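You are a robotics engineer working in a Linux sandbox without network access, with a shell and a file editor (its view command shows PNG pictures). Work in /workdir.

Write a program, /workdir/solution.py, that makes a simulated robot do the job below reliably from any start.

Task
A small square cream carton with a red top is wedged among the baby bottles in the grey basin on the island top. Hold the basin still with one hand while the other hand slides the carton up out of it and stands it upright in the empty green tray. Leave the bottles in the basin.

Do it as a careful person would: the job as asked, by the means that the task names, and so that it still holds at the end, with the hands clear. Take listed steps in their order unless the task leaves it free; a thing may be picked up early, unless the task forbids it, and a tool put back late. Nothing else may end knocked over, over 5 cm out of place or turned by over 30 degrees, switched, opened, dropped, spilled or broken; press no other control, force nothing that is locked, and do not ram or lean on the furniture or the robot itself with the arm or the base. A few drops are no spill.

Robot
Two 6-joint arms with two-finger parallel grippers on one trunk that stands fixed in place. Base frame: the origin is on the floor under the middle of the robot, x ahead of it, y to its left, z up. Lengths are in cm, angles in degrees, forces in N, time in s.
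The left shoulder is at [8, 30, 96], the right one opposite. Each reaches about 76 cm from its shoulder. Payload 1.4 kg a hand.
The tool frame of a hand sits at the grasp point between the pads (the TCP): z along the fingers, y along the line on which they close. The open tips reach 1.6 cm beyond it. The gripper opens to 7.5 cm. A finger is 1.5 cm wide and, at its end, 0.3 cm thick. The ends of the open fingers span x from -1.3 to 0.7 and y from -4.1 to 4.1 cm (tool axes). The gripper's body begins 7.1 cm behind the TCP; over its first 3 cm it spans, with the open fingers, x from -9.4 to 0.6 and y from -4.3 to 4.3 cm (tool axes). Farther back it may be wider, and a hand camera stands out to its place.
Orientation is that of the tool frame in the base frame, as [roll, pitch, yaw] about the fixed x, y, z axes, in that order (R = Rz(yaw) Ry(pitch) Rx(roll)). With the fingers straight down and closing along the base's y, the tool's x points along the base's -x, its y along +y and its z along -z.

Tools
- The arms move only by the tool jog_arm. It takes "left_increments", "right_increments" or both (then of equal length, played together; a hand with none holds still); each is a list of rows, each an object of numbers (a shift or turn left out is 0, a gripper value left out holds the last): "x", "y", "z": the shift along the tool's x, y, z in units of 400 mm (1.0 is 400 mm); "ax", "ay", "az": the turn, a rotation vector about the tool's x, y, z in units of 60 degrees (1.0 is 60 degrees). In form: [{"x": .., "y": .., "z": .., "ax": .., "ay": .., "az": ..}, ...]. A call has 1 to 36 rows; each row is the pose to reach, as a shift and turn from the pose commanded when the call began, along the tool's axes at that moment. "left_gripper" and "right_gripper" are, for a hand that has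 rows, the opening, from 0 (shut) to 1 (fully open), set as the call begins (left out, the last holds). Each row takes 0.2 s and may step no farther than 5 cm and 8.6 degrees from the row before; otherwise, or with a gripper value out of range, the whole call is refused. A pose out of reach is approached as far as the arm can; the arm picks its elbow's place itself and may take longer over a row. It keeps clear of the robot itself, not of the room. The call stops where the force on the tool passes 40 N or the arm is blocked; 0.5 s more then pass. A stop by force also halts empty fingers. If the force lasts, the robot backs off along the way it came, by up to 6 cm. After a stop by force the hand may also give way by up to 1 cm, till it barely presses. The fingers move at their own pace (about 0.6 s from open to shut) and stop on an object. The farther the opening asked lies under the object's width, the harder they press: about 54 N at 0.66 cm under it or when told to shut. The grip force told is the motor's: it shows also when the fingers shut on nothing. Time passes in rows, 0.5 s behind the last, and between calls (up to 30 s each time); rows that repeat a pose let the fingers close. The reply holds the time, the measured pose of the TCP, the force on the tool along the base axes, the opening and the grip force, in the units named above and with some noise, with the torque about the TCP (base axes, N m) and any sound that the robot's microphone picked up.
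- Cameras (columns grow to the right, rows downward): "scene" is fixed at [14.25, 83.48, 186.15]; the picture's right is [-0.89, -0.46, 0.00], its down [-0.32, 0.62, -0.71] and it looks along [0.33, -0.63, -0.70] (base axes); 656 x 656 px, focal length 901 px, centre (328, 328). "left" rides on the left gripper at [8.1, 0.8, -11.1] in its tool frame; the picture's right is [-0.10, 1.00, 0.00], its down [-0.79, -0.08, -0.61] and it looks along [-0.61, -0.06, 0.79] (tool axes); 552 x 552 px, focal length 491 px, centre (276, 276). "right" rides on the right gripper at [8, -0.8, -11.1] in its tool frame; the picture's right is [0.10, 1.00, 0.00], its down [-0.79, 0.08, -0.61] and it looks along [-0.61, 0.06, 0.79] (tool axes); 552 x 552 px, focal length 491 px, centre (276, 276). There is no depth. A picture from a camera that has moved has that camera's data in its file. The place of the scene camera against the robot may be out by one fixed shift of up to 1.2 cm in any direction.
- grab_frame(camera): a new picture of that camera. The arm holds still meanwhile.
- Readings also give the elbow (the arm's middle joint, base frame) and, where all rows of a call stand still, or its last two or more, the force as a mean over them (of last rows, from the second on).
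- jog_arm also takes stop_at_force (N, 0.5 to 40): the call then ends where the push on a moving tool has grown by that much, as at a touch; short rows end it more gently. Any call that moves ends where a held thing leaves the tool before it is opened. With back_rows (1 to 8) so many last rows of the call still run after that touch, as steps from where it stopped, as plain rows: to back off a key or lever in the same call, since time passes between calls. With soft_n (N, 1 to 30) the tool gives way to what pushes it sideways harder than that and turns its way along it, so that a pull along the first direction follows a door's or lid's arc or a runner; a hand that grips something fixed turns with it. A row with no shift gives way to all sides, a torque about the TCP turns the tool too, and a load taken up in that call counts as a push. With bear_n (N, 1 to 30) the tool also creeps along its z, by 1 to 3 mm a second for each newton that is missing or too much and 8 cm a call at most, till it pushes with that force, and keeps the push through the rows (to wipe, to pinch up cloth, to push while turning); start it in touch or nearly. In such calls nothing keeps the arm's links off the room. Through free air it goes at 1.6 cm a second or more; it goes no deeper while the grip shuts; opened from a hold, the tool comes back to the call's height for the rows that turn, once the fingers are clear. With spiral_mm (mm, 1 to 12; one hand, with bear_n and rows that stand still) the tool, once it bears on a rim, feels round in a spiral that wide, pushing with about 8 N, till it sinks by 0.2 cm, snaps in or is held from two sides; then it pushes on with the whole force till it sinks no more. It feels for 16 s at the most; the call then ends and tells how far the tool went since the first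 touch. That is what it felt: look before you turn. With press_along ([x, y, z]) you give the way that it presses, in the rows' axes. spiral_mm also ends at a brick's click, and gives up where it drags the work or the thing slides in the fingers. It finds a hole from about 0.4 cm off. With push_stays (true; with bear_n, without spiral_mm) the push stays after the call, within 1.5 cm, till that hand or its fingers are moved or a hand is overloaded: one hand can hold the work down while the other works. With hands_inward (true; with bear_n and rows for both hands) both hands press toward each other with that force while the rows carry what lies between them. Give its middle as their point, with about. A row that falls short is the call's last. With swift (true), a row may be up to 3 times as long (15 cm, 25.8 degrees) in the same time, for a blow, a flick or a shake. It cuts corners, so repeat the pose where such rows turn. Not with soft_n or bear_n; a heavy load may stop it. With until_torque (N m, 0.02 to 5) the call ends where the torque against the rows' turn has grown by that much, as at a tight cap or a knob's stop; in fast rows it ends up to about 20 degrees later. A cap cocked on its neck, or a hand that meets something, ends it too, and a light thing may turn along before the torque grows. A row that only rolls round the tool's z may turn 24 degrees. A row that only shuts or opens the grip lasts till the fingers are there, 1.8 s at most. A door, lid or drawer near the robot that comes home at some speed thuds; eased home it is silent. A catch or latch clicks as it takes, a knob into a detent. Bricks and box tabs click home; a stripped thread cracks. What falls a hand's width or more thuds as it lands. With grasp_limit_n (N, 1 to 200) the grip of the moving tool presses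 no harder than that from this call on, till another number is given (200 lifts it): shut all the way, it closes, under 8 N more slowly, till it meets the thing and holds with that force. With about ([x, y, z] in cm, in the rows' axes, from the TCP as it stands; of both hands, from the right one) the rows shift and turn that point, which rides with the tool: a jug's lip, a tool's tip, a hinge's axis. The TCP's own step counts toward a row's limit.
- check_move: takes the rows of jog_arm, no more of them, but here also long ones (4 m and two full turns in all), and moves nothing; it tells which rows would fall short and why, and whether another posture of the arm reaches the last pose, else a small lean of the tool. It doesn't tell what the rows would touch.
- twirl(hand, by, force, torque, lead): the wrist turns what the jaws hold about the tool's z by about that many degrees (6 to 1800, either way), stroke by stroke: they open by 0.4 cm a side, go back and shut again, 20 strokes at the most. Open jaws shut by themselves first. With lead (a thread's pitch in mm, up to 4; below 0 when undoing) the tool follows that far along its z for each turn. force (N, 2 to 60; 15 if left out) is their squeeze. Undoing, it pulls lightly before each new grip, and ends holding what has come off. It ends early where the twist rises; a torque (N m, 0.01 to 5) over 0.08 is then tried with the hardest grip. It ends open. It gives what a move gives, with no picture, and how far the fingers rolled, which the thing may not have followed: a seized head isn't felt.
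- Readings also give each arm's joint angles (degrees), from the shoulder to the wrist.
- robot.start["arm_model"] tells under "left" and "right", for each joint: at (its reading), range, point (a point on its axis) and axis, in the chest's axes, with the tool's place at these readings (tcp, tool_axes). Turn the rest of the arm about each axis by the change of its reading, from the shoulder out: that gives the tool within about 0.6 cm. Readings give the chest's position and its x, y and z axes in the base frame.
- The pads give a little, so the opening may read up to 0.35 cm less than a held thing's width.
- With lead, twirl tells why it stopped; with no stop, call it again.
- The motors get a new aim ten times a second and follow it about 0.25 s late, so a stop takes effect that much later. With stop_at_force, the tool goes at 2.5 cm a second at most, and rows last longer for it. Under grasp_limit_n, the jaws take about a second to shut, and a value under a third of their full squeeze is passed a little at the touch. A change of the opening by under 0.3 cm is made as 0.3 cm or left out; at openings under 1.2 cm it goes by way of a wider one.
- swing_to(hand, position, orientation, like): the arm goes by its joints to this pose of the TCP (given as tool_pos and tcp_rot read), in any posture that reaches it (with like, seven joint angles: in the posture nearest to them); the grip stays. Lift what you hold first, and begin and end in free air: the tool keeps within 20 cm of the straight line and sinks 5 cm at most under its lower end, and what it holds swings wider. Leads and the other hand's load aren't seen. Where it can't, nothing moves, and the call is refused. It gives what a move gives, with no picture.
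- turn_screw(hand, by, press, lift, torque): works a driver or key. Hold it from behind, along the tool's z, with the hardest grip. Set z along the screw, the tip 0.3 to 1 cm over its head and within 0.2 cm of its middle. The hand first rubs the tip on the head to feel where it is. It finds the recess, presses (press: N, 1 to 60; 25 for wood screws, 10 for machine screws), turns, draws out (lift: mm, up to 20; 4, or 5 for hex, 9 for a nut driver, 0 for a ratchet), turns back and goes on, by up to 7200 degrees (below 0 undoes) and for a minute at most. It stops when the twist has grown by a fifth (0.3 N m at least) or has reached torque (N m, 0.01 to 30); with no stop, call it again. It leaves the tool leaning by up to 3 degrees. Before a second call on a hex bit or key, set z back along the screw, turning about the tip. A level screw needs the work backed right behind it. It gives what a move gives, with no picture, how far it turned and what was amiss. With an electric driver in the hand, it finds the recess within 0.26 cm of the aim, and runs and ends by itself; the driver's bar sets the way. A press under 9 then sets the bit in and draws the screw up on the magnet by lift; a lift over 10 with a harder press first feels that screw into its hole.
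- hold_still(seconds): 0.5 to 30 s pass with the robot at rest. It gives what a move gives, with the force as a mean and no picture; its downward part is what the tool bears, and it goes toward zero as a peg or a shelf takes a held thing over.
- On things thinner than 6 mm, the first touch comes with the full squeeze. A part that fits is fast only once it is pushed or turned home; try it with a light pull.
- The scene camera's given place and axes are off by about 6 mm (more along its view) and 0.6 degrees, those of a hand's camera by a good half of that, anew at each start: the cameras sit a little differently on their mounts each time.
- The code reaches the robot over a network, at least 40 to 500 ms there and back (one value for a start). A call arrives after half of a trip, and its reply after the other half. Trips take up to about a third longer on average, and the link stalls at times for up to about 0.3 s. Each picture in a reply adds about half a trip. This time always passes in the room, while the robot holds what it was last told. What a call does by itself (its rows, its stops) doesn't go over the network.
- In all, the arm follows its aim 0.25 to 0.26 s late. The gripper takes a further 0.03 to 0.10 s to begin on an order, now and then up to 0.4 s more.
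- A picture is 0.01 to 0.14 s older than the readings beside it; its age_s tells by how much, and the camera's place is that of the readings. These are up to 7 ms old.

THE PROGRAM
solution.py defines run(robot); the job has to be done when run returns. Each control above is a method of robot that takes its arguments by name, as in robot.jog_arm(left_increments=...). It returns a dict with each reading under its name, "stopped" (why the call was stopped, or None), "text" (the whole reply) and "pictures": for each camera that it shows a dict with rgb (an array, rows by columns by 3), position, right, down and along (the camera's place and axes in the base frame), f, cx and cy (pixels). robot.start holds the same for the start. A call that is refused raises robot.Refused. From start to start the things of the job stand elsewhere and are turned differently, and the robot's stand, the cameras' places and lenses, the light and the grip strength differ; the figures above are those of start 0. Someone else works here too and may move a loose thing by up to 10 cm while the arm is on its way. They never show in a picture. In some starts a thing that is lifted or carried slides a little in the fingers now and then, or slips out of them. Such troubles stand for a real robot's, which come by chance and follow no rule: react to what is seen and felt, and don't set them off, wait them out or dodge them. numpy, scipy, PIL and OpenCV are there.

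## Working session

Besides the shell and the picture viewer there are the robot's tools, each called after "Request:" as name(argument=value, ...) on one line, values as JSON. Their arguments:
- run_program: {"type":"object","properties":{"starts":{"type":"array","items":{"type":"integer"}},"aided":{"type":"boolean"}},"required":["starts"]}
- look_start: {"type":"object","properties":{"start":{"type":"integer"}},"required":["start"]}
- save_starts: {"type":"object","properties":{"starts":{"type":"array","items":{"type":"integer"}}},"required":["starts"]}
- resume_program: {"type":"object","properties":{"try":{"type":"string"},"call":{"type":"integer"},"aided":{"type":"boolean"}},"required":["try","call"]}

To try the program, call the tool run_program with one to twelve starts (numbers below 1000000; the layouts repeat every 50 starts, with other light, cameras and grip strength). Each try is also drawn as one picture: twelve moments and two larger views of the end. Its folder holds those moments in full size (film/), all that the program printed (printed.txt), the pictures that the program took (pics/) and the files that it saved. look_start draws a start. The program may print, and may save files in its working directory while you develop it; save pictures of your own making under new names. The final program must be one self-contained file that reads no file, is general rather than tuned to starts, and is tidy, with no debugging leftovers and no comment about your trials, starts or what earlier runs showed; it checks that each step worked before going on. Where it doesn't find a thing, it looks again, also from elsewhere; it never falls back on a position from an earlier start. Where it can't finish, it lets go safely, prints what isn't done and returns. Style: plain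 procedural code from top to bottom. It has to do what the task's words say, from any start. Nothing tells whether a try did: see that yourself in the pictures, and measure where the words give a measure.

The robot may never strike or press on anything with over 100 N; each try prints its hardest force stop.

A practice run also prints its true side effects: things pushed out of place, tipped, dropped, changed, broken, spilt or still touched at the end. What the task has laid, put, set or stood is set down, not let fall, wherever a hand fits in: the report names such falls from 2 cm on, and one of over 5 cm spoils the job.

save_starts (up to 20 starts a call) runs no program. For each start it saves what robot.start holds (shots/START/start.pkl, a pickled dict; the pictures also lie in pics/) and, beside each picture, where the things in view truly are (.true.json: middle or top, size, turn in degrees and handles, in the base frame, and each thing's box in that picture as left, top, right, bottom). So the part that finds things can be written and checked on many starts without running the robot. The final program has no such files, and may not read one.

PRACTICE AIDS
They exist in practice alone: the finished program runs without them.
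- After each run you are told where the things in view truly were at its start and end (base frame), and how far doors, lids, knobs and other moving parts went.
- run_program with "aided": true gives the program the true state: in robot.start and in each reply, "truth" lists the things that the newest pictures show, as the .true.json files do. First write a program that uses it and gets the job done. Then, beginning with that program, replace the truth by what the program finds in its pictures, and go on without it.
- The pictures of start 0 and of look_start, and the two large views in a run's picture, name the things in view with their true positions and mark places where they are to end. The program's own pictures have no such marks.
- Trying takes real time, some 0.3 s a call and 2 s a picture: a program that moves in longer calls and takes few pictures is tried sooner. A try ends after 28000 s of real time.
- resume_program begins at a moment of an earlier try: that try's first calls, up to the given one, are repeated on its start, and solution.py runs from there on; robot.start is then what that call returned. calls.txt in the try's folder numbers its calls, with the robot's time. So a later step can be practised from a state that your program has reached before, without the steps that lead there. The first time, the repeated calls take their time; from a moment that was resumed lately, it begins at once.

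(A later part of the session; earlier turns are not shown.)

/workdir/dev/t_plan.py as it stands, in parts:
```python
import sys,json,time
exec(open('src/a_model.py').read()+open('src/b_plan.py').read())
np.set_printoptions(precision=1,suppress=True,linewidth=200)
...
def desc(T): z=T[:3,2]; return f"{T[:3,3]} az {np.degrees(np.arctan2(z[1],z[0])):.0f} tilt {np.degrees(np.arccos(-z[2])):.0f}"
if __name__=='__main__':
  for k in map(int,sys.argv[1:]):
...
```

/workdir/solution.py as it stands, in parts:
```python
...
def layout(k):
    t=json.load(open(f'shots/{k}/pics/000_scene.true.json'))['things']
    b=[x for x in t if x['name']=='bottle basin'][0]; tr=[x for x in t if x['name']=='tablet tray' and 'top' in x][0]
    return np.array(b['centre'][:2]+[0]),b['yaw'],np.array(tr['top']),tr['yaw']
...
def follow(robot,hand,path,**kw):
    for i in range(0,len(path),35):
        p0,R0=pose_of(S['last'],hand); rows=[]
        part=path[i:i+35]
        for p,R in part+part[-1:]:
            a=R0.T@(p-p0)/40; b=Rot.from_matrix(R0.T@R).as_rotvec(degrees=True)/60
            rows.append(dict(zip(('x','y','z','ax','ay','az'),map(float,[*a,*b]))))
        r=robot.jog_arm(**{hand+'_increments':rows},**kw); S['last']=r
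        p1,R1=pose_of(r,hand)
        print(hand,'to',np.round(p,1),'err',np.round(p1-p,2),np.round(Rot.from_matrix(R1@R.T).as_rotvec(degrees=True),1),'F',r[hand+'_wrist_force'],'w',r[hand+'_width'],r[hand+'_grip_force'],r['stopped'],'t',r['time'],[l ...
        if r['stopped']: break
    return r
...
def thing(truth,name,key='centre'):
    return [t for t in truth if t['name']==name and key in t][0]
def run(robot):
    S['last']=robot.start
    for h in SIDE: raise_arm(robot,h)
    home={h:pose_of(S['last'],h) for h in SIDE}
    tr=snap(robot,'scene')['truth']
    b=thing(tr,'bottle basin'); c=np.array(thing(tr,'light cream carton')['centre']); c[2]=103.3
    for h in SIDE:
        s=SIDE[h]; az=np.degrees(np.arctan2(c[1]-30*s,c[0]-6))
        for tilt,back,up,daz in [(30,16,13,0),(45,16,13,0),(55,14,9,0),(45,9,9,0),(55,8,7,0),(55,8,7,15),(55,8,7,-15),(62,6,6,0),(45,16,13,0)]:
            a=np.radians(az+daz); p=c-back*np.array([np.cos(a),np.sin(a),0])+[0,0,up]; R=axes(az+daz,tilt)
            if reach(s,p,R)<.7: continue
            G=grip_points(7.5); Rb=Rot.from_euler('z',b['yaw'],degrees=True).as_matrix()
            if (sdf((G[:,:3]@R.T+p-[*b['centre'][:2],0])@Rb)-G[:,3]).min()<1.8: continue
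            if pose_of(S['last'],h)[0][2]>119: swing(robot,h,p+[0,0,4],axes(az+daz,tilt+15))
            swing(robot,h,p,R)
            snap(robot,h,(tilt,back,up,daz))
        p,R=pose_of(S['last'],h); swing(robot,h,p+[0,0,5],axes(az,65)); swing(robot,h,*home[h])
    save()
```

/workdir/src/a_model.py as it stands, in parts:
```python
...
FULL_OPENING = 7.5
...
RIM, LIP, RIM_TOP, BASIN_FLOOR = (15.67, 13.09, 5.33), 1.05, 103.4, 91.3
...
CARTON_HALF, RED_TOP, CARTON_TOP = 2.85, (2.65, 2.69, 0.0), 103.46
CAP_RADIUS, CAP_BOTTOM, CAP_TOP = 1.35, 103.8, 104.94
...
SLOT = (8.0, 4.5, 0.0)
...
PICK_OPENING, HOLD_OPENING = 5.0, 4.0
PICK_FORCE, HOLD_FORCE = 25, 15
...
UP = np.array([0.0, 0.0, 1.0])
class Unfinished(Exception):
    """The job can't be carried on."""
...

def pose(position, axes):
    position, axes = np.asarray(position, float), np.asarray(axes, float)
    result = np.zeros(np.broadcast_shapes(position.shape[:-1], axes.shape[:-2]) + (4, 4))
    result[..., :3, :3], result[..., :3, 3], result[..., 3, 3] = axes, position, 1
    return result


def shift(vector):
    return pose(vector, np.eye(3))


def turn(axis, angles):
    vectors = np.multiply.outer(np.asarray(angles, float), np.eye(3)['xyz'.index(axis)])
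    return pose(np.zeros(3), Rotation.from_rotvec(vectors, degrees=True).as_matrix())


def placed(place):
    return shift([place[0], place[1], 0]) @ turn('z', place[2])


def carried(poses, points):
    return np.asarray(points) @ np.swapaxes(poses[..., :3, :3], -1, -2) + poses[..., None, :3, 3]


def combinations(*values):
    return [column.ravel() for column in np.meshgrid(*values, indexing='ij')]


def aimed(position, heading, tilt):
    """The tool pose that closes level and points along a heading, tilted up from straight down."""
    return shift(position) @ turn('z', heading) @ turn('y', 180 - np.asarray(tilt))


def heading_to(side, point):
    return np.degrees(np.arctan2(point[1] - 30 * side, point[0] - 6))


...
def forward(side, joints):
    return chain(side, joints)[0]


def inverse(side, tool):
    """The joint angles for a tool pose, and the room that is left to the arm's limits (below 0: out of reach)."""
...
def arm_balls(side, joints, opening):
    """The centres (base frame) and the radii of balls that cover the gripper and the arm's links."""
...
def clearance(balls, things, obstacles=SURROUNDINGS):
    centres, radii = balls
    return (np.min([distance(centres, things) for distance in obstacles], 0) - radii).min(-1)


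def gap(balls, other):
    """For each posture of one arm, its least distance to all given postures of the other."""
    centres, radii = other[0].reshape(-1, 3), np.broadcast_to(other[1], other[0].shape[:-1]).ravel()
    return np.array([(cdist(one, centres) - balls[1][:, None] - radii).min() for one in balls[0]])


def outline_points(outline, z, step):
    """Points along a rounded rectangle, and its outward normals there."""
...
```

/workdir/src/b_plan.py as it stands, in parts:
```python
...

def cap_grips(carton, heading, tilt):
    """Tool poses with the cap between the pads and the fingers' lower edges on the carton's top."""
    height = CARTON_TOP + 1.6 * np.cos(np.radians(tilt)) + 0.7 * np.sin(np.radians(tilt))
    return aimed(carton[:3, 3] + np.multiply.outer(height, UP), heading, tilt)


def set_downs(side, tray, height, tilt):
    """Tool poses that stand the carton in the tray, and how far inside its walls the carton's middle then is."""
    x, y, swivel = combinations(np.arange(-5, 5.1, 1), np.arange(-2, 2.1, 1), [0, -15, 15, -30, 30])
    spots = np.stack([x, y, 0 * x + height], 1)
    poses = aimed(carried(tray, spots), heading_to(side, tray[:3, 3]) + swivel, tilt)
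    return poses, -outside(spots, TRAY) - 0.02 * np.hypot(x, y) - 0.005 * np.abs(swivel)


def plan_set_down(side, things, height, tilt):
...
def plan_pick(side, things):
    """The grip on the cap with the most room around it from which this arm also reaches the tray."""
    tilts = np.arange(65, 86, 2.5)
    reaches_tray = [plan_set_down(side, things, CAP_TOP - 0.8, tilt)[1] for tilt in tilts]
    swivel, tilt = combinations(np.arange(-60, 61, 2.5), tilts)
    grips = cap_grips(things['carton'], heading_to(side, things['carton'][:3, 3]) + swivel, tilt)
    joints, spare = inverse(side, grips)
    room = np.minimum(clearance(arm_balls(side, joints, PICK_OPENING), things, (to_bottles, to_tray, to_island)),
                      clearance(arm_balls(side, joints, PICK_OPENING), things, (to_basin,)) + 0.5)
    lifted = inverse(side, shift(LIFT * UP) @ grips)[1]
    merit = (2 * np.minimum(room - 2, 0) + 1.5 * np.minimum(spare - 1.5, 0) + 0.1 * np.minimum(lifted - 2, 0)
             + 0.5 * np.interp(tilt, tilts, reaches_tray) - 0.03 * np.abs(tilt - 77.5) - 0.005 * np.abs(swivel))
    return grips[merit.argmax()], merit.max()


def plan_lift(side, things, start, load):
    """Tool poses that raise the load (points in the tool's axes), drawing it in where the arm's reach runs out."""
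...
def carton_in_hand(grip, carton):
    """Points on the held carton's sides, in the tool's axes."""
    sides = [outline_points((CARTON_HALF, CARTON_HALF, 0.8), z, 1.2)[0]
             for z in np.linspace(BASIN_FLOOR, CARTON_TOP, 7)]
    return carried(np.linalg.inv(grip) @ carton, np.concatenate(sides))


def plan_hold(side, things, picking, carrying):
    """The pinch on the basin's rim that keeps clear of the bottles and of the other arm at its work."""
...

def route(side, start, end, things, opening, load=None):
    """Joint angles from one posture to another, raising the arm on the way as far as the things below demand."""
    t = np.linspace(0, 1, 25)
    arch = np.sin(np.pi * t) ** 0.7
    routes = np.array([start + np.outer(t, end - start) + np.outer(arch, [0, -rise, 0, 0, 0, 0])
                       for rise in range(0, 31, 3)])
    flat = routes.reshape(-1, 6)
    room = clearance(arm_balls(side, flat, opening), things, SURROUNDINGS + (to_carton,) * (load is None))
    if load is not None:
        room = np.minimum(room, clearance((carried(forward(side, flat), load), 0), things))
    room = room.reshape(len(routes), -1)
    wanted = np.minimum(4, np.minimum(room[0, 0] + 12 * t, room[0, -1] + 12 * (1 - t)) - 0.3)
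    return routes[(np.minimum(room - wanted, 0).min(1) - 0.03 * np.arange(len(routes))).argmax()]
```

```bash
cd /workdir; python - <<'E'
s=open('src/b_plan.py').read()
old=s[s.index('def cap_grips'):s.index('def set_downs')]
new='''def cap_grips(carton, heading, tilt):
    """Tool poses with the cap between the pads and the fingers' lowest corners on the carton's top."""
    beyond = np.interp(tilt, [30, 45, 60, 75], [-0.5, 0, 0.5, 1.3])
    level = shift(carton[:3, 3] + CARTON_TOP * UP) @ turn('z', heading) @ shift(np.multiply.outer(beyond, [1, 0, 0]))
    return level @ turn('y', 180 - tilt) @ shift([-0.7, 0, -1.6])


'''
s=s.replace(old,new).replace("tilts = np.arange(65, 86, 2.5)","tilts = np.arange(30, 86, 2.5)")
s=s.replace('''def route(''','''def plan_view(side, things, target, other, distance):
    """A tool pose from which the hand's camera sees a point of the basin from about that distance."""
    swivel, tilt, back, up = combinations([0, -10, 10, -20, 20, -30, 30], [40, 45, 50, 55, 60],
                                          np.arange(4, 25, 2), np.arange(6, 19, 2))
    heading = heading_to(side, target) + swivel
    poses = shift(target) @ turn('z', heading) @ shift(np.stack([-back, 0 * up, up], 1)) @ turn('y', 180 - tilt)
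    sight = carried(np.linalg.inv(poses), [target])[:, 0] - [8, 0, -11.1]
    above_edge = np.degrees(np.arctan2(-sight[:, 0], sight[:, 2])) - 8.5
    joints, spare = inverse(side, poses)
    merit = (np.minimum(spare - 2, 0) - 0.15 * np.abs(np.linalg.norm(sight, axis=1) - distance)
             - 0.02 * (above_edge - 13) ** 2 - 0.03 * np.abs(tilt - 50) - 0.02 * np.abs(swivel))
    best = np.argsort(-merit)[:400]
    balls = arm_balls(side, joints[best], FULL_OPENING)
    rays = target + np.linspace(0.15, 1, 20)[:, None] * (carried(poses[best], [[8, 0, -11.1]]) - target)
    merit = (merit[best] + np.minimum(clearance(balls, things) - 5, 0) + np.minimum(gap(balls, other) - 6, 0)
             + 0.4 * np.minimum(clearance((rays, 0), things, (to_bottles,)) - 2.5, 0))
    return poses[best[merit.argmax()]]


def route(''')
open('src/b_plan.py','w').write(s)
E
cat > src/c_see.py <<'E'
# ---------------------------------------------------------------- seeing

def colours(picture):
    blurred = cv2.GaussianBlur(picture['rgb'].astype(np.float32), (0, 0), 0.7)
    red, green, blue = cv2.split(blurred)
    return dict(any=np.log(blurred + 25), yellow=(np.minimum(red, green) - blue) / (red + 20),
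                red=(red - np.maximum(green, blue)) / (red + 20), green=(green - red) / (green + 20))


def project(picture, points):
    offset = np.asarray(points) - picture['position']
    depth = offset @ picture['along']
    scale = picture['f'] / np.where(depth > 0.5, depth, np.nan)
    return np.stack([picture['cx'] + scale * (offset @ picture['right']),
                     picture['cy'] + scale * (offset @ picture['down'])], -1)


def at_height(picture, pixels, z):
    """Where the rays through these pixels meet a level plane."""
    x, y = np.moveaxis((np.asarray(pixels) - [picture['cx'], picture['cy']]) / picture['f'], -1, 0)
    rays = picture['along'] + np.multiply.outer(x, picture['right']) + np.multiply.outer(y, picture['down'])
    return picture['position'] + rays * ((z - picture['position'][2]) / rays[..., 2:])


def flat_edge(picture, thing, outline, z, step):
    """Points on a level outline of a thing, and the edge's outward normals in the picture."""
    points, normals = outline_points(outline, z, step)
    pixels, along, outward = (project(picture, carried(thing, points + 0.05 * way))
                              for way in (0, np.cross(UP, normals), normals))
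    across = (along - pixels)[:, ::-1] * [1, -1]
    across *= np.sign((across * (outward - pixels)).sum(1))[:, None]
    return points, across / np.linalg.norm(across, axis=1, keepdims=True)


def cap_edge(picture, carton):
    """Points on the cap's silhouette, and its outward normals in the picture."""
    rings = [(0.08, CAP_BOTTOM), (0, CAP_BOTTOM + 0.1), (0.03, CAP_TOP - 0.2), (0.2, CAP_TOP)]
    points = np.concatenate([outline_points((CAP_RADIUS - inset,) * 3, z, 0.17)[0] for inset, z in rings])
    pixels = np.nan_to_num(project(picture, carried(carton, points)))
    hull = cv2.convexHull(pixels.astype(np.float32), returnPoints=False)[:, 0]
    hull = np.append(hull, hull[0])
    way = np.r_[0, np.cumsum(np.linalg.norm(np.diff(pixels[hull], axis=0), axis=1) + 1e-6)]
    at = np.linspace(0, way[-1], 40, endpoint=False)
    before, after, middle = (np.stack([np.interp((at + more) % way[-1], way, column[hull])
                                       for column in np.c_[pixels, points].T], 1) for more in (-1.5, 1.5, 0))
    across = (after - before)[:, 1::-1] * [1, -1]
    across *= np.sign((across * (middle[:, :2] - pixels.mean(0))).sum(1))[:, None]
    return middle[:, 2:], across / (np.linalg.norm(across, axis=1, keepdims=True) + 1e-9)


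def edges_of(picture, things):
    """The things' edges as (thing, colour that changes there, points, normals in the picture)."""
    edges = []
    if 'basin' in things:
        edges += [('basin', 'any', *flat_edge(picture, things['basin'], np.subtract(RIM, inset), RIM_TOP, 0.6))
                  for inset in (0, LIP)]
    if 'carton' in things:
        edges += [('carton', 'red', *flat_edge(picture, things['carton'], RED_TOP, CARTON_TOP, 0.4)),
                  ('carton', 'yellow', *cap_edge(picture, things['carton']))]
    return edges


def edge_strengths(image, pixels, normals, span):
    """How clear an edge is at each pixel step from -span to span along the normals."""
    steps = np.arange(-span - 1, span + 2)
    profile = 0
    beside = (-4, -2, 0, 2, 4) if image.ndim == 3 else (-1.5, 0, 1.5)
    for aside in beside:
        at = (pixels + aside * normals[:, ::-1] * [1, -1] - 0.5)[:, None] + steps[:, None] * normals[:, None]
        profile = profile + cv2.remap(image, at.astype(np.float32), None, cv2.INTER_LINEAR,
                                      borderMode=cv2.BORDER_REPLICATE) / len(beside)
    fall = (profile[:, :-2] - profile[:, 2:]) / 2
    if image.ndim == 3:
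        change = np.linalg.norm(fall, axis=2)
        return change / (change + 0.02 + change.mean(1, keepdims=True))
    return 1.5 * np.maximum(fall, 0) ** 2 / (fall ** 2 + 0.05 ** 2)


def measure_edges(picture, images, model, x, span):
    """For the model's edge points in view: their strengths, their motion with each parameter, and their thing."""
    things, nudged = model(x), [model(x + 0.01 * unit) for unit in np.eye(len(x))]
    middle = np.array(picture['rgb'].shape[1::-1]) / 2
    strengths, motions, names = [np.zeros((0, 2 * span + 1))], [np.zeros((0, len(x)))], []
    for name, colour, points, normals in edges_of(picture, things):
        pixels = project(picture, carried(things[name], points))
        seen = np.isfinite(normals).all(1) & (np.abs(pixels - middle) < middle - 4).all(1)
        if seen.any():
            moved = project(picture, carried(np.array([other[name] for other in nudged]), points[seen]))
            strengths.append(edge_strengths(images[colour], pixels[seen], normals[seen], span))
            motions.append(np.nan_to_num(((moved - pixels[seen]) * normals[seen]).sum(-1).T / 0.01))
            names += [name] * seen.sum()
    return np.concatenate(strengths), np.concatenate(motions), np.array(names)


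def align(picture, images, model, x, sigma, spread, spans, seed=0):
    """Fits model(x), the things' poses, to the picture's edges: by random search, then by least squares.

    Returns x, the fit's score and, for each thing, the share of its edge points that lie on an edge.
    """
    random = np.random.default_rng(seed)
    for span in spans:
        strengths, motions, names = measure_edges(picture, images, model, x, span)
        if len(names) < 20:
            return x, 0, {}
        rows, step = np.arange(len(names)), np.zeros(len(x))
        if span > 5:
            scatter = np.linalg.inv(np.linalg.inv(spread) + motions.T @ motions / len(rows) / (span / 2.5) ** 2)
            for blur in np.geomspace(span / 5, 0.8, 7):
                wide = gaussian_filter1d(maximum_filter1d(strengths, 2 * int(blur) + 1, axis=1), blur, axis=1)
                wide = np.pad(wide, ((0, 0), (1, 1)), constant_values=0.2)
                tries = np.vstack([step, random.multivariate_normal(step, scatter, 1500)])
                columns = np.clip(np.rint(tries @ motions.T).astype(int) + span + 1, 0, 2 * span + 2)
                scores = wide[rows, columns].sum(1) - 0.5 * (((x + tries) / sigma) ** 2).sum(1)
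                best = tries[np.argsort(-scores)[:40]]
                step, scatter = best[:15].mean(0), 0.25 * scatter + np.cov(best.T)
        else:
            peak = (strengths * np.exp(-np.arange(-span, span + 1) ** 2 / 18)).argmax(1).clip(1, 2 * span - 1)
            before, top, after = (strengths[rows, peak + i] for i in (-1, 0, 1))
            found = peak - span + np.clip(0.5 * (before - after) / np.minimum(before - 2 * top + after, -1e-3), -1, 1)
            for _ in range(6):
                weights = np.clip(top - 0.25, 0, 1) / (1 + ((found - motions @ step) / 1.2) ** 2)
                step = np.linalg.solve(motions.T @ (motions * weights[:, None]) + np.diag(sigma ** -2.0),
                                       motions.T @ (weights * found) - x / sigma ** 2)
        x = x + step
    on_edge = (top > 0.4) & (np.abs(found - motions @ step) < 1.5)
    score = weights.sum() - 0.5 * ((x / sigma) ** 2).sum()
    return x, score, {name: on_edge[names == name].mean() for name in set(names)}


def cap_pixels(images, size):
    """The middles of yellow spots, about size pixels wide, that have red around them; the likeliest first."""
    spots = []
    for least in (0.4, 0.28):
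        yellow = ((images['yellow'] > least) & (images['red'] < 0.4)).astype(np.uint8)
        count, labels, stats, middles = cv2.connectedComponentsWithStats(
            cv2.morphologyEx(yellow, cv2.MORPH_OPEN, np.ones((3, 3))))
        for i in np.flatnonzero((stats[:, 4] > 0.12 * size ** 2) & (stats[:, 4] < 1.6 * size ** 2)):
            (x, y), near = middles[i].astype(int), int(1.2 * size)
            red = (images['red'][max(0, y - near):y + near, max(0, x - near):x + near] > least + 0.1).sum() / size ** 2
            if red > 0.08 and all(np.linalg.norm(middles[i] - other) > size / 2 for _, other in spots):
                spots.append((min(red, 0.6) * images['yellow'][labels == i].mean() ** 2, middles[i] + 0.5))
    return [middle for _, middle in sorted(spots, key=lambda spot: -spot[0])]


def fit_hand_view(picture, side, read, things):
    """Finds, from a hand camera's picture, the offsets of the arm's joint readings and where basin and carton are."""
    images, joints = colours(picture), inverse(side, read)[0]
    in_basin = np.linalg.inv(things['basin']) @ things['carton']
    sigma = np.array([1, 0.7, 1.2, 2, 2, 3, 0.2, 0.2, 0.2, 1.5, 1.5, 2, 0.4, 0.4, 3])

    def in_room(x):
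        basin = things['basin'] @ placed(x[9:12])
        return dict(basin=basin, carton=basin @ in_basin @ placed(x[12:]))

    def model(x):
        as_read = read @ np.linalg.inv(forward(side, joints + x[:6]) @ shift(x[6:9]))
        return {name: as_read @ thing for name, thing in in_room(x).items()}

    def cap_at(x):
        return project(picture, carried(model(x)['carton'], [(CAP_BOTTOM + CAP_TOP) / 2 * UP]))[0]

    zero = np.zeros(len(sigma))
    slopes = np.stack([(cap_at(0.01 * unit) - cap_at(zero)) / 0.01 for unit in np.eye(len(sigma))], 1)
    spread = np.linalg.inv(slopes.T @ slopes / 9 + np.diag(sigma ** -2.0))
    distance = np.linalg.norm(things['carton'][:3, 3] + CAP_TOP * UP - picture['position'])
    guesses = [spread @ slopes.T @ (pixel - cap_at(zero)) / 9
               for pixel in cap_pixels(images, 2 * CAP_RADIUS * picture['f'] / distance)]
    fits = [align(picture, images, model, guess, sigma, spread, (30, 12, 5, 5, 5), seed)
            for guess in [x for x in guesses if np.linalg.norm(x / sigma) < 5][:2] for seed in range(3)]
    x, _, shares = max(fits, key=lambda fit: fit[1], default=(zero, 0, {}))
    DEBUG('fit', picture, model(x), x, shares, [round(f[1]) for f in fits])
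    if shares.get('basin', 0) < 0.45 or shares.get('carton', 0) < 0.35:
        return None
    return x[:6], in_room(x)


E
cat > src/d_move.py <<'E'
# ---------------------------------------------------------------- moving

def read_pose(arm):
    reading, name = arm['reading'], arm['name']
    return pose(reading[name + '_tool_pos'],
                Rotation.from_euler('xyz', reading[name + '_tcp_rot'], degrees=True).as_matrix())


def joints_of(arm):
    """The arm's true joint angles: its readings, put right by the offsets that its camera has shown."""
    return inverse(arm['side'], read_pose(arm))[0] + arm['offsets']


def pose_of(arm):
    return forward(arm['side'], joints_of(arm))


def width_of(arm):
    return arm['reading'][arm['name'] + '_width']


def jog(robot, arm, poses, opening=None, **options):
    """One call that takes the hand through these poses, given as its readings would tell them."""
    relative = np.linalg.inv(read_pose(arm)) @ poses
    numbers = np.c_[relative[:, :3, 3] / 40, Rotation.from_matrix(relative[:, :3, :3]).as_rotvec(degrees=True) / 60]
    options[arm['name'] + '_increments'] = [dict(zip(('x', 'y', 'z', 'ax', 'ay', 'az'), row))
                                            for row in numbers.tolist()]
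    if opening is not None:
        options[arm['name'] + '_gripper'] = opening / FULL_OPENING
    arm['reading'] = robot.jog_arm(**options)
    DEBUG('jog', arm, poses, opening, options)
    return arm['reading']['stopped']


def follow(robot, arm, path, step=2.5, **options):
    """Takes the arm along true joint angles at about step cm a row. Returns why it was stopped, if it was."""
    side, ahead = arm['side'], np.atleast_2d(path)
    for _ in range(8):
        corners = np.vstack([joints_of(arm), ahead])
        way = np.maximum(np.linalg.norm(np.diff(forward(side, corners)[:, :3, 3], axis=0), axis=1) / step,
                         np.linalg.norm(np.diff(corners, axis=0), axis=1) / (1.6 * step))
        way = np.r_[0, np.cumsum(way + 1e-6)]
        count = int(np.ceil(way[-1] * 1.2))
        at = np.linspace(0, way[-1], count + 1)[1:]
        rows = np.stack([np.interp(at, way, column) for column in corners.T], 1)
        part = np.vstack([rows[:34], rows[:34][-1]])
        stopped = jog(robot, arm, forward(side, part - arm['offsets']), **options)
        short = 'out of reach' in arm['reading']['text']
        done = np.abs(rows - joints_of(arm)).sum(1).argmin() + 2 if short else 34
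        if stopped or done >= count:
            return stopped
        ahead = rows[done:]
    return 'out of reach'


def straight(arm, goal, start=None):
    """Joint angles along the straight line to a pose."""
    start = pose_of(arm) if start is None else start
    swing = Rotation.from_matrix(goal[:3, :3] @ start[:3, :3].T).as_rotvec()
    t = np.linspace(0, 1, 9)[1:, None]
    axes = Rotation.from_rotvec(t * swing).as_matrix() @ start[:3, :3]
    return inverse(arm['side'], pose(start[:3, 3] * (1 - t) + goal[:3, 3] * t, axes))[0]


def go(robot, arm, path, step=2.5, **options):
    """Follows a path through what should be free air."""
    stopped = follow(robot, arm, path, step, **options)
    if stopped:
        raise Unfinished(f"the {arm['name']} hand was stopped on its way ({stopped})")


def settle(robot, arm, goal, tolerance=0.2):
    """Works off what the soft joints leave between the hand and its goal."""
    for _ in range(3):
        if np.linalg.norm(pose_of(arm)[:3, 3] - goal[:3, 3]) < tolerance:
            break
        go(robot, arm, inverse(arm['side'], goal)[0])


def travel(robot, arm, goal, things, opening):
    go(robot, arm, route(arm['side'], joints_of(arm), inverse(arm['side'], goal)[0], things, opening), 3,
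       opening=opening)


def set_grip(robot, arm, opening, **options):
    jog(robot, arm, np.array([read_pose(arm)] * 3), opening, **options)


def raise_arm(robot, arm):
    """Brings the hand straight up from where it waits, to look ahead from well above the island."""
    side, start = arm['side'], pose_of(arm)
    x, y, z = start[:3, 3]
    path = straight(arm, aimed([x, y, 100], 0, 10)) if z < 98 else np.zeros((0, 6))
    go(robot, arm, np.vstack([path, inverse(side, aimed([x, y, 120], heading_to(side, [x, y]), 55))[0]]), 3,
       opening=FULL_OPENING)


E
cat > dev/debug.py <<'E'
import pickle
LOG=[]
np.set_printoptions(precision=2,suppress=True,linewidth=200)
OUT=open('trace.txt','w')
def say(*a):
    print(*a,file=OUT,flush=True)
def DEBUG(kind,*a):
    if kind=='jog':
        arm,poses,opening,options=a; r=arm['reading']; n=arm['name']; P=read_pose(arm); T=pose_of(arm)
        extra=[l for l in r['text'].split('\n') if not l.startswith(('left_','right_','time','chest'))]
        say(f"t{r['time']:.1f}",n,len(poses),{k:v for k,v in options.items() if 'incr' not in k and k!='press_along'},'at',T[:3,3],'err',P[:3,3]-poses[-1][:3,3],
            np.round(Rotation.from_matrix(P[:3,:3]@poses[-1][:3,:3].T).as_rotvec(degrees=True),1),'F',r[n+'_wrist_force'],'T',r[n+'_wrist_torque'],'w',r[n+'_width'],r[n+'_grip_force'],r['stopped'],' '.join(extra)[:200])
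    elif kind=='fit':
        pic,things,x,shares,scores=a
        say('fit',x,{k:round(v,2) for k,v in shares.items()},scores)
        im=pic['rgb'].copy()
        for name,_,P,_ in edges_of(pic,things):
            for u,v in project(pic,carried(things[name],P)):
                if np.isfinite(u) and abs(u)<2000 and abs(v)<2000: cv2.circle(im,(int(u),int(v)),1,(0,255,0),-1)
        LOG.append(1); cv2.imwrite(f'fit{len(LOG)}.png',im[::-1,::-1,::-1] if im.shape[0]<600 else im[...,::-1])
    elif kind=='truth':
        tag,r=a
        for t in r.get('truth') or []:
            if t['name'] in('light cream carton','bottle basin','tablet tray','lid') and 'centre' in t: say('   truth',tag,t['name'],t['centre'],t['yaw'],t['tilt'])
    elif kind=='keep':
        KEPT.append(a); pickle.dump(KEPT,open('kept.pkl','wb'))
    else: say(kind,*a)
KEPT=[]
E
cat > dev/exp1.py <<'E'
def truth_things(t):
    b=[x for x in t if x['name']=='bottle basin'][0]; tr=[x for x in t if x['name']=='tablet tray'][0]
    B=placed(b['centre'][:2]+[b['yaw']])
    return dict(basin=B,carton=B@placed(SLOT),tray=placed((tr.get('top') or tr['centre'])[:2]+[tr['yaw']]))
def snap(robot,cam,tag,arm=None):
    r=robot.grab_frame(camera=cam); DEBUG('truth',tag,r)
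    DEBUG('keep',tag,cam,r['pictures'][cam],r.get('truth'),arm and (arm['side'],read_pose(arm),arm['offsets'],width_of(arm)))
    return r
def look(robot,arm,things,other,distance):
    view=plan_view(arm['side'],things,things['carton'][:3,3]+CAP_TOP*UP,arm_balls(other['side'],joints_of(other),FULL_OPENING),distance)
    travel(robot,arm,view,things,FULL_OPENING)
    pic=snap(robot,arm['name'],'view',arm)['pictures'][arm['name']]
    arm['offsets'],seen=fit_hand_view(pic,arm['side'],read_pose(arm),things)
    return {**things,**seen}
def tilt_of(T): return np.degrees(np.arccos(-T[2,2]))
def run(robot):
    arms={s:dict(name=n,side=s,reading=robot.start,offsets=np.zeros(6)) for s,n in((1,'left'),(-1,'right'))}
    for a in arms.values(): raise_arm(robot,a)
    things=truth_things(robot.start['truth']+snap(robot,'scene','up')['truth'])
    P={s:plan_pick(s,things) for s in arms}; s=max(P,key=lambda s:P[s][1]); picker,holder=arms[s],arms[-s]
    th=look(robot,holder,things,picker,26)
    grip=plan_pick(s,th)[0]; load=carton_in_hand(grip,th['carton'])
    down=plan_set_down(s,th,grip[2,3]-.4,tilt_of(grip))[0]
    ql=inverse(s,plan_lift(s,th,grip,load))[0]; qd=inverse(s,plan_lift(s,th,down,load))[0]
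    rt=route(s,ql[-1],qd[-1],th,2.7,load); carrying=arm_balls(s,np.r_[rt[::4],qd[::7]],5)
    hold,back,m=plan_hold(-s,th,arm_balls(s,ql[::7],5),carrying); say('hold',m,hold[:3,3])
    travel(robot,holder,back,th,HOLD_OPENING); settle(robot,holder,back,.4)
    go(robot,holder,straight(holder,hold),1.2); settle(robot,holder,hold,.3)
    snap(robot,holder['name'],'hold open',holder)
    set_grip(robot,holder,0,grasp_limit_n=HOLD_FORCE)
    snap(robot,'scene','held')
    th2=look(robot,picker,things,holder,20)
    grip=plan_pick(s,th2)[0]; say('grip',grip[:3,3],tilt_of(grip)); load=carton_in_hand(grip,th2['carton'])
    pre=shift(1.5*UP)@grip@shift(-4*UP); over=shift(.8*UP)@grip
    travel(robot,picker,pre,th2,PICK_OPENING); settle(robot,picker,pre,.3)
    go(robot,picker,straight(picker,over),1); settle(robot,picker,over)
    snap(robot,'scene','over'); snap(robot,picker['name'],'over',picker)
    dn=lambda:(-pose_of(picker)[2,:3]).tolist()
    jog(robot,picker,np.array([read_pose(picker)]*10),bear_n=3,press_along=dn())
    snap(robot,'scene','touch')
    set_grip(robot,picker,0,grasp_limit_n=PICK_FORCE)
    snap(robot,'scene','gripped')
    lift=plan_lift(s,th2,grip,load)
    go(robot,picker,inverse(s,lift[1:])[0],1.2)
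    snap(robot,'scene','lifted'); snap(robot,picker['name'],'lifted',picker)
    if gap(arm_balls(-s,joints_of(holder)[None],4),carrying)[0]<2.5:
        set_grip(robot,holder,HOLD_OPENING); go(robot,holder,straight(holder,back),1.5)
        go(robot,holder,np.vstack([straight(holder,shift([-8,-8*s,5])@back),inverse(-s,aimed([28,-36*s,120],-15*s,55))[0]])); holder=None
    th2['tray']=truth_things(snap(robot,'scene','tray')['truth']+robot.start['truth'])['tray']
    down=plan_set_down(s,th2,grip[2,3]-.4,tilt_of(grip))[0]; low=plan_lift(s,th2,down,load); qd=inverse(s,low)[0]; say('down',down[:3,3])
    go(robot,picker,np.vstack([route(s,joints_of(picker),qd[-1],th2,2.7,load),qd[:1:-1]]),1.8)
    settle(robot,picker,low[2],.3)
    snap(robot,'scene','low'); snap(robot,picker['name'],'low',picker)
    jog(robot,picker,np.array([read_pose(picker)]*12),bear_n=5,press_along=dn())
    snap(robot,'scene','down')
    set_grip(robot,picker,FULL_OPENING)
    go(robot,picker,straight(picker,shift(3*UP)@pose_of(picker)@shift(-8*UP)),1.5)
    if holder:
        set_grip(robot,holder,HOLD_OPENING); go(robot,holder,straight(holder,back),1.5)
    snap(robot,'scene','end')
E
cat src/a_model.py src/b_plan.py src/c_see.py src/d_move.py dev/debug.py dev/exp1.py > solution.py; python -c "exec(open('solution.py').read())"; rm -f trace.txt
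```

```text
(no output)
```

Request:
run_program(starts=[2], aided=true)

```text
start 2: the program ran to its end; ended at 82 s after 39 calls; force stops 0; side effects: none; picture: runs/005_start2/film.png
truly, at the start (base frame, cm): bottle basin middle [55.5, 11.7, 97.1], turned -135.0 degrees; light cream carton middle [53.0, 2.8, 97.9], turned 135.0 degrees; tablet tray top [63.9, -21.1, 90.9], turned 13.0 degrees; tablet tray middle [63.9, -21.1, 93.0], turned 13.0 degrees; baby bottle middle [57.9, 21.4, 99.4], turned 135.0 degrees; baby bottle middle [52.3, 16.6, 98.8], turned -165.0 degrees; foil box middle [57.3, 23.3, 69.2], turned 135.0 degrees; bottle teat ring middle [57.9, 21.4, 108.8], turned 135.0 degrees; collapsible tub middle [55.5, 11.7, 93.0], turned -135.0 degrees; bottle cover middle [58.1, 13.6, 93.6], turned 135.0 degrees; baby bottle middle [46.7, 8.5, 100.0], turned -105.0 degrees; bottle teat ring middle [53.7, 9.5, 94.0], turned 135.0 degrees; lid middle [53.0, 2.8, 104.4], turned 135.0 degrees; baby bottle middle [64.1, 12.4, 96.8], turned -45.0 degrees; bottle teat ring middle [59.0, 6.4, 94.0], turned 135.0 degrees
truly, at the end (base frame, cm): bottle basin middle [55.5, 11.1, 97.1], turned -136.0 degrees; light cream carton middle [63.7, -20.7, 97.5], turned 94.0 degrees; tablet tray top [63.9, -21.1, 90.9], turned 13.0 degrees; lid middle [63.7, -20.7, 104.0], turned 94.0 degrees; baby bottle middle [46.6, 8.1, 100.0], turned -106.0 degrees; baby bottle middle [52.3, 16.2, 98.8], turned -166.0 degrees; bottle teat ring middle [58.0, 20.9, 108.8], turned 134.0 degrees; tablet tray middle [63.9, -21.1, 93.0], turned 13.0 degrees; baby bottle middle [58.0, 20.9, 99.4], turned 134.0 degrees; bottle teat ring middle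 [53.7, 9.0, 94.0], turned 134.0 degrees; collapsible tub middle [55.5, 11.7, 93.0], turned -135.0 degrees; bottle cover middle [58.0, 13.1, 93.6], turned 134.0 degrees; bottle teat ring middle [58.9, 5.9, 94.0], turned 134.0 degrees; baby bottle middle [64.1, 11.7, 96.8], turned -46.0 degrees; foil box middle [57.3, 23.3, 69.2], turned 135.0 degrees
```

View /workdir/runs/005_start2/film.png

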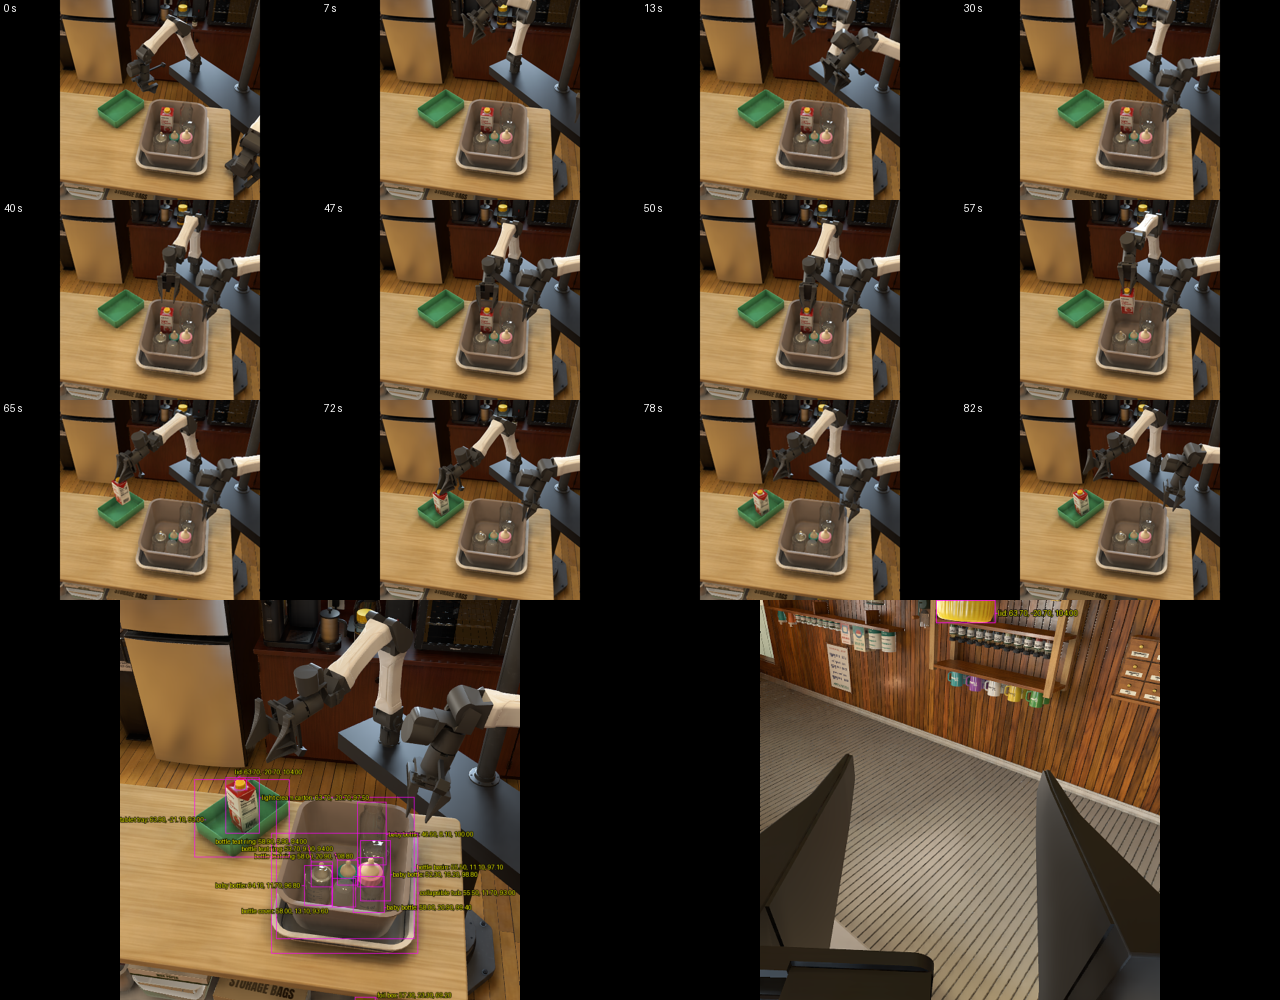

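```bash
cd /workdir/runs/005_start2; cat trace.txt | cut -c1-330
```

```text
t3.8 left 16 {'left_gripper': 1.0} at [ 37.77  40.82 119.64] err [-0.02 -0.16 -0.36] [-0.1  0.8 -0.7] F [1.3, 0.1, -0.4] T [0.01, 0.06, -0.01] w 7.5 0.1 None left joints allow a turn about the tool's z of: [120.0, -120.0]
t7.3 right 15 {'right_gripper': 1.0} at [ 39.58 -30.1  119.52] err [-0.04 -0.02 -0.48] [-0.1  1.   0.2] F [-1.9, -0.5, -5.4] T [0.0, 0.0, -0.02] w 7.5 0.0 None right joints allow a turn about the tool's z of: [120.0, -120.0]
   truth up bottle basin [55.5, 11.7, 97.1] -135.0 0
   truth up light cream carton [53.0, 2.8, 97.9] 135.0 0
   truth up tablet tray [63.9, -21.1, 93.0] 13.0 0
   truth up lid [53.0, 2.8, 104.4] 135.0 0
t12.8 left 21 {'left_gripper': 1.0} at [ 41.69   5.15 115.44] err [0.48 0.21 0.5 ] [-0.2 -0.9  0.7] F [-3.0, 3.2, -5.5] T [-0.01, -0.02, -0.09] w 7.5 0.0 None left joints allow a turn about the tool's z of: [140.0, -90.0]
   truth view bottle basin [55.5, 11.7, 97.1] -135.0 0
   truth view light cream carton [53.0, 2.8, 97.9] 135.0 0
   truth view lid [53.0, 2.8, 104.4] 135.0 0
   truth view tablet tray [63.9, -21.1, 93.0] 13.0 0
fit [-0.2   0.31  0.71  0.31  0.53 -0.08  0.03  0.01  0.04  0.45  0.18 -0.   -0.06 -0.15  0.47] {np.str_('basin'): np.float64(0.86), np.str_('carton'): np.float64(0.79)} [96, 96, 96, 13, 14, 13]
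hold -0.405 [ 42.11  15.61 102.58]
t21.6 left 34 {'left_gripper': 0.5333333333333333} at [ 41.16  15.67 109.11] err [ 0.26 -0.17 -0.27] [0.5 0.2 0.3] F [2.0, -2.7, 2.1] T [0.03, -0.02, 0.01] w 4.01 0.1 None left joints allow a turn about the tool's z of: [10.0, -60.0]
t22.5 left 2 {} at [ 40.91  15.86 109.39] err [0.01 0.02 0.01] [-0.   0.1 -0.1] F [1.3, -1.1, 1.5] T [0.01, -0.02, 0.03] w 4.01 0.1 None left joints allow a turn about the tool's z of: [10.0, -60.0]
t26.5 left 17 {} at [ 41.91  15.75 102.64] err [-0.2   0.14  0.06] [ 0.2  0.3 -0. ] F [0.1, -0.2, -0.4] T [0.04, 0.02, 0.07] w 4.01 0.1 None left joints allow a turn about the tool's z of: [10.0, -230.0]
   truth hold open bottle basin [55.5, 11.7, 97.1] -135.0 0
   truth hold open light cream carton [53.0, 2.8, 97.9] 135.0 0
   truth hold open lid [53.0, 2.8, 104.4] 135.0 0
   truth hold open tablet tray [63.9, -21.1, 93.0] 13.0 0
t29.7 left 3 {'grasp_limit_n': 15, 'left_gripper': 0.0} at [ 41.81  15.8  102.48] err [-0.1   0.05 -0.16] [ 0.2  0.1 -0.4] F [-0.4, -0.5, -0.4] T [0.11, 0.0, 0.03] w 1.01 28.4 None left joints allow a turn about the tool's z of: [10.0, -230.0]
   truth held bottle basin [55.6, 11.6, 97.1] -135.0 0
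   truth held light cream carton [53.1, 2.8, 97.9] 135.0 0
   truth held lid [53.1, 2.8, 104.4] 135.0 0
   truth held tablet tray [63.9, -21.1, 93.0] 13.0 0
t33.8 right 17 {'right_gripper': 1.0} at [ 49.77  -2.41 111.73] err [ 0.19 -0.36  0.79] [-0.1 -0.6 -1. ] F [-4.9, -3.5, -5.0] T [0.0, 0.03, -0.06] w 7.5 0.1 None right joints allow a turn about the tool's z of: [140.0, -100.0]
   truth view bottle basin [55.6, 11.6, 97.1] -135.0 0
   truth view light cream carton [53.1, 2.8, 97.9] 135.0 0
   truth view lid [53.1, 2.8, 104.4] 135.0 0
   truth view tablet tray [63.9, -21.1, 93.0] 13.0 0
fit [ 0.14  0.28  0.32 -1.78  0.3  -0.15  0.05  0.02  0.05 -0.03  1.07  1.57  0.2  -0.22  0.03] {np.str_('basin'): np.float64(0.73), np.str_('carton'): np.float64(0.86)} [122, 122, 122]
grip [ 53.68   1.98 104.49] 77.50000000000001
t39.8 right 24 {'right_gripper': 0.6666666666666666} at [ 51.26  -0.45 106.43] err [ 0.15  0.5  -0.42] [-0.6 -0.1  1. ] F [3.1, 2.1, 1.3] T [-0.08, 0.05, -0.01] w 5.0 0.0 None right joints allow a turn about the tool's z of: [120.0, -110.0]
t40.8 right 2 {} at [ 51.08  -0.81 106.88] err [-0.03  0.14  0.02] [0.3 0.2 0.3] F [2.6, 2.1, 0.4] T [-0.06, 0.01, 0.02] w 5.0 0.1 None right joints allow a turn about the tool's z of: [120.0, -110.0]
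t43.4 right 10 {} at [ 53.45   1.37 105.53] err [-0.22 -0.61  0.23] [ 0.1 -0.  -0.5] F [-4.0, -2.9, -0.5] T [-0.07, 0.05, 0.06] w 5.0 0.0 None right joints allow a turn about the tool's z of: [120.0, -110.0]
t44.3 right 2 {} at [ 53.75   1.98 105.34] err [0.08 0.   0.05] [ 0.1 -0.   0. ] F [-5.4, -3.1, -0.2] T [-0.03, 0.0, 0.0] w 5.0 0.0 None right joints allow a turn about the tool's z of: [120.0, -110.0]
   truth over bottle basin [55.6, 11.6, 97.1] -135.0 0
   truth over light cream carton [53.1, 2.8, 97.9] 135.0 0
   truth over lid [53.1, 2.8, 104.4] 135.0 0
   truth over tablet tray [63.9, -21.1, 93.0] 13.0 0
   truth over bottle basin [55.6, 11.6, 97.1] -135.0 0
   truth over light cream carton [53.1, 2.8, 97.9] 135.0 0
   truth over lid [53.1, 2.8, 104.4] 135.0 0
   truth over tablet tray [63.9, -21.1, 93.0] 13.0 0
t47.0 right 10 {'bear_n': 3} at [ 53.98   2.25 103.8 ] err [ 0.26  0.28 -1.56] [ 1.  -1.8 -0. ] F [0.7, -0.4, 4.1] T [-0.07, 0.05, 0.07] w 5.0 0.1 None right joints allow a turn about the tool's z of: [120.0, -110.0]
   truth touch bottle basin [55.6, 11.6, 97.1] -135.0 0
   truth touch light cream carton [53.1, 2.8, 97.9] 135.0 0
   truth touch lid [53.1, 2.8, 104.4] 135.0 0
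   truth touch tablet tray [63.9, -21.1, 93.0] 13.0 0
t49.5 right 3 {'grasp_limit_n': 25, 'right_gripper': 0.0} at [ 53.9    2.48 103.87] err [-0.07  0.23  0.07] [ 0.3 -0.4  0.5] F [-1.2, 0.5, 2.7] T [-0.07, 0.07, 0.02] w 2.64 25.4 None right joints allow a turn about the tool's z of: [120.0, -110.0]
   truth gripped bottle basin [55.6, 11.6, 97.1] -135.0 0
   truth gripped light cream carton [53.1, 2.8, 98.0] 135.0 0
   truth gripped lid [53.2, 2.7, 104.4] 135.0 1
   truth gripped tablet tray [63.9, -21.1, 93.0] 13.0 0
t57.2 right 35 {} at [ 53.09   1.22 114.27] err [-0.12 -0.12 -4.18] [-3.7  6.1 -0.5] F [-6.7, -3.3, -8.4] T [0.05, -0.1, 0.06] w 2.64 25.6 None right joints allow a turn about the tool's z of: [120.0, -110.0]
   truth lifted bottle basin [55.5, 11.1, 97.1] -136.0 0
   truth lifted light cream carton [51.5, 1.1, 108.2] 134.0 9
   truth lifted lid [52.3, 1.6, 114.6] 134.0 9
   truth lifted tablet tray [63.9, -21.1, 93.0] 13.0 0
   truth lifted bottle basin [55.5, 11.1, 97.1] -136.0 0
   truth lifted light cream carton [51.5, 1.1, 108.2] 134.0 9
   truth lifted lid [52.3, 1.6, 114.6] 134.0 9
   truth lifted tablet tray [63.9, -21.1, 93.0] 13.0 0
   truth tray bottle basin [55.5, 11.1, 97.1] -136.0 0
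   truth tray light cream carton [51.5, 1.1, 108.2] 134.0 9
   truth tray lid [52.3, 1.6, 114.6] 134.0 9
   truth tray tablet tray [63.9, -21.1, 93.0] 13.0 0
down [ 63.9  -21.1  104.09]
t65.1 right 35 {} at [ 64.24 -20.79 111.17] err [ 0.32  0.3  -1.12] [1.3 2.2 0.4] F [3.2, 0.4, -0.7] T [-0.05, 0.07, 0.06] w 2.64 25.0 None right joints allow a turn about the tool's z of: [110.0, -120.0]
t67.9 right 11 {} at [ 64.14 -21.03 107.  ] err [0.24 0.07 0.91] [ 0.6 -0.8 -0.4] F [-0.1, -0.1, -0.8] T [0.04, 0.11, 0.04] w 2.64 25.1 None right joints allow a turn about the tool's z of: [110.0, -110.0]
t68.8 right 2 {} at [ 63.95 -21.13 105.93] err [ 0.05 -0.03 -0.16] [ 0.1  0.  -0.3] F [-0.5, 0.6, -0.6] T [0.01, 0.09, 0.03] w 2.64 25.2 None right joints allow a turn about the tool's z of: [110.0, -110.0]
   truth low bottle basin [55.5, 11.1, 97.1] -136.0 0
   truth low light cream carton [63.1, -20.9, 100.0] 94.0 2
   truth low lid [63.3, -21.0, 106.4] 94.0 2
   truth low tablet tray [63.9, -21.1, 93.0] 13.0 0
   truth low bottle basin [55.5, 11.1, 97.1] -136.0 0
   truth low light cream carton [63.1, -20.9, 100.0] 94.0 2
   truth low lid [63.3, -21.0, 106.4] 94.0 2
   truth low tablet tray [63.9, -21.1, 93.0] 13.0 0
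t72.0 right 12 {'bear_n': 5} at [ 64.35 -21.02 103.49] err [ 0.45  0.12 -2.45] [ 0.3 -1.8 -0. ] F [0.5, -0.5, 0.3] T [0.0, 0.11, 0.03] w 2.64 25.1 None right joints allow a turn about the tool's z of: [110.0, -110.0]
   truth down bottle basin [55.5, 11.1, 97.1] -136.0 0
   truth down light cream carton [63.7, -20.8, 97.6] 94.0 1
   truth down lid [63.7, -20.9, 104.0] 94.0 1
   truth down tablet tray [63.9, -21.1, 93.0] 13.0 0
t73.7 right 3 {'right_gripper': 1.0} at [ 64.71 -20.94 104.49] err [0.38 0.08 0.99] [ 0.4 -2.5  0.1] F [-0.6, 0.5, 0.4] T [0.01, 0.13, 0.0] w 7.5 0.0 None right joints allow a turn about the tool's z of: [110.0, -110.0]
t77.0 right 14 {} at [ 57.32 -22.09 109.33] err [0.45 0.04 0.7 ] [ 0.3 -1.9 -0. ] F [3.9, 1.6, 0.1] T [0.02, -0.08, 0.05] w 7.5 0.1 None right joints allow a turn about the tool's z of: [110.0, -110.0]
t78.4 left 3 {'left_gripper': 0.5333333333333333} at [ 41.86  15.59 102.51] err [ 0.05 -0.21  0.03] [-0.2 -0.2 -0.6] F [2.3, -2.0, 1.2] T [0.06, 0.04, -0.07] w 4.01 0.0 None left joints allow a turn about the tool's z of: [10.0, -230.0]
t81.7 left 14 {} at [ 40.87  16.06 109.73] err [-0.03  0.23  0.35] [-0.8 -0.5  0.5] F [-1.7, 2.2, -2.8] T [-0.01, -0.01, -0.07] w 4.01 0.1 None left joints allow a turn about the tool's z of: [10.0, -60.0]
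   truth end bottle basin [55.5, 11.1, 97.1] -136.0 0
   truth end light cream carton [63.7, -20.7, 97.5] 94.0 0
   truth end lid [63.7, -20.7, 104.0] 94.0 0
   truth end tablet tray [63.9, -21.1, 93.0] 13.0 0
```

```bash
cd /workdir; cat > dev/show.py <<'E'
import sys,pickle,cv2,numpy as np
exec(open('src/a_model.py').read()+open('src/c_see.py').read())
def tiles(outs,n,name):
    while len(outs)%n: outs.append(outs[0]*0)
    cv2.imwrite(name,np.vstack([np.hstack(outs[i:i+n]) for i in range(0,len(outs),n)])[...,::-1])
if __name__=='__main__':
  outs=[]
  for d in sys.argv[2:]:
    K=pickle.load(open(f'runs/{d}/kept.pkl','rb')); c=None
    for tag,cam,pic,truth,arm in K:
        for t in truth or []:
            if t['name']=='lid': c=t['centre']
        if f'{cam[0]}:{tag}' not in sys.argv[1].split(',') and f'h:{tag}' not in (sys.argv[1].split(',') if cam!='scene' else []): continue
        im=pic['rgb']
        if cam=='scene':
            u,v=project(pic,np.array(c)).astype(int); im=np.pad(im,((70,70),(70,70),(0,0)))[v+10:v+130,u+10:u+130]
        else: im=im[::-1,::-1]
        im=cv2.resize(im,(400,400),interpolation=cv2.INTER_CUBIC); cv2.putText(im,f'{d[4:]} {cam} {tag}',(5,392),0,.55,(255,255,0),1); outs.append(im)
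  tiles(outs,4,'view/a.png')
E
python dev/show.py "s:over,s:touch,s:gripped,s:lifted,h:lifted,h:low,h:hold open,h:over" 005_start2
```

```text
(no output)
```

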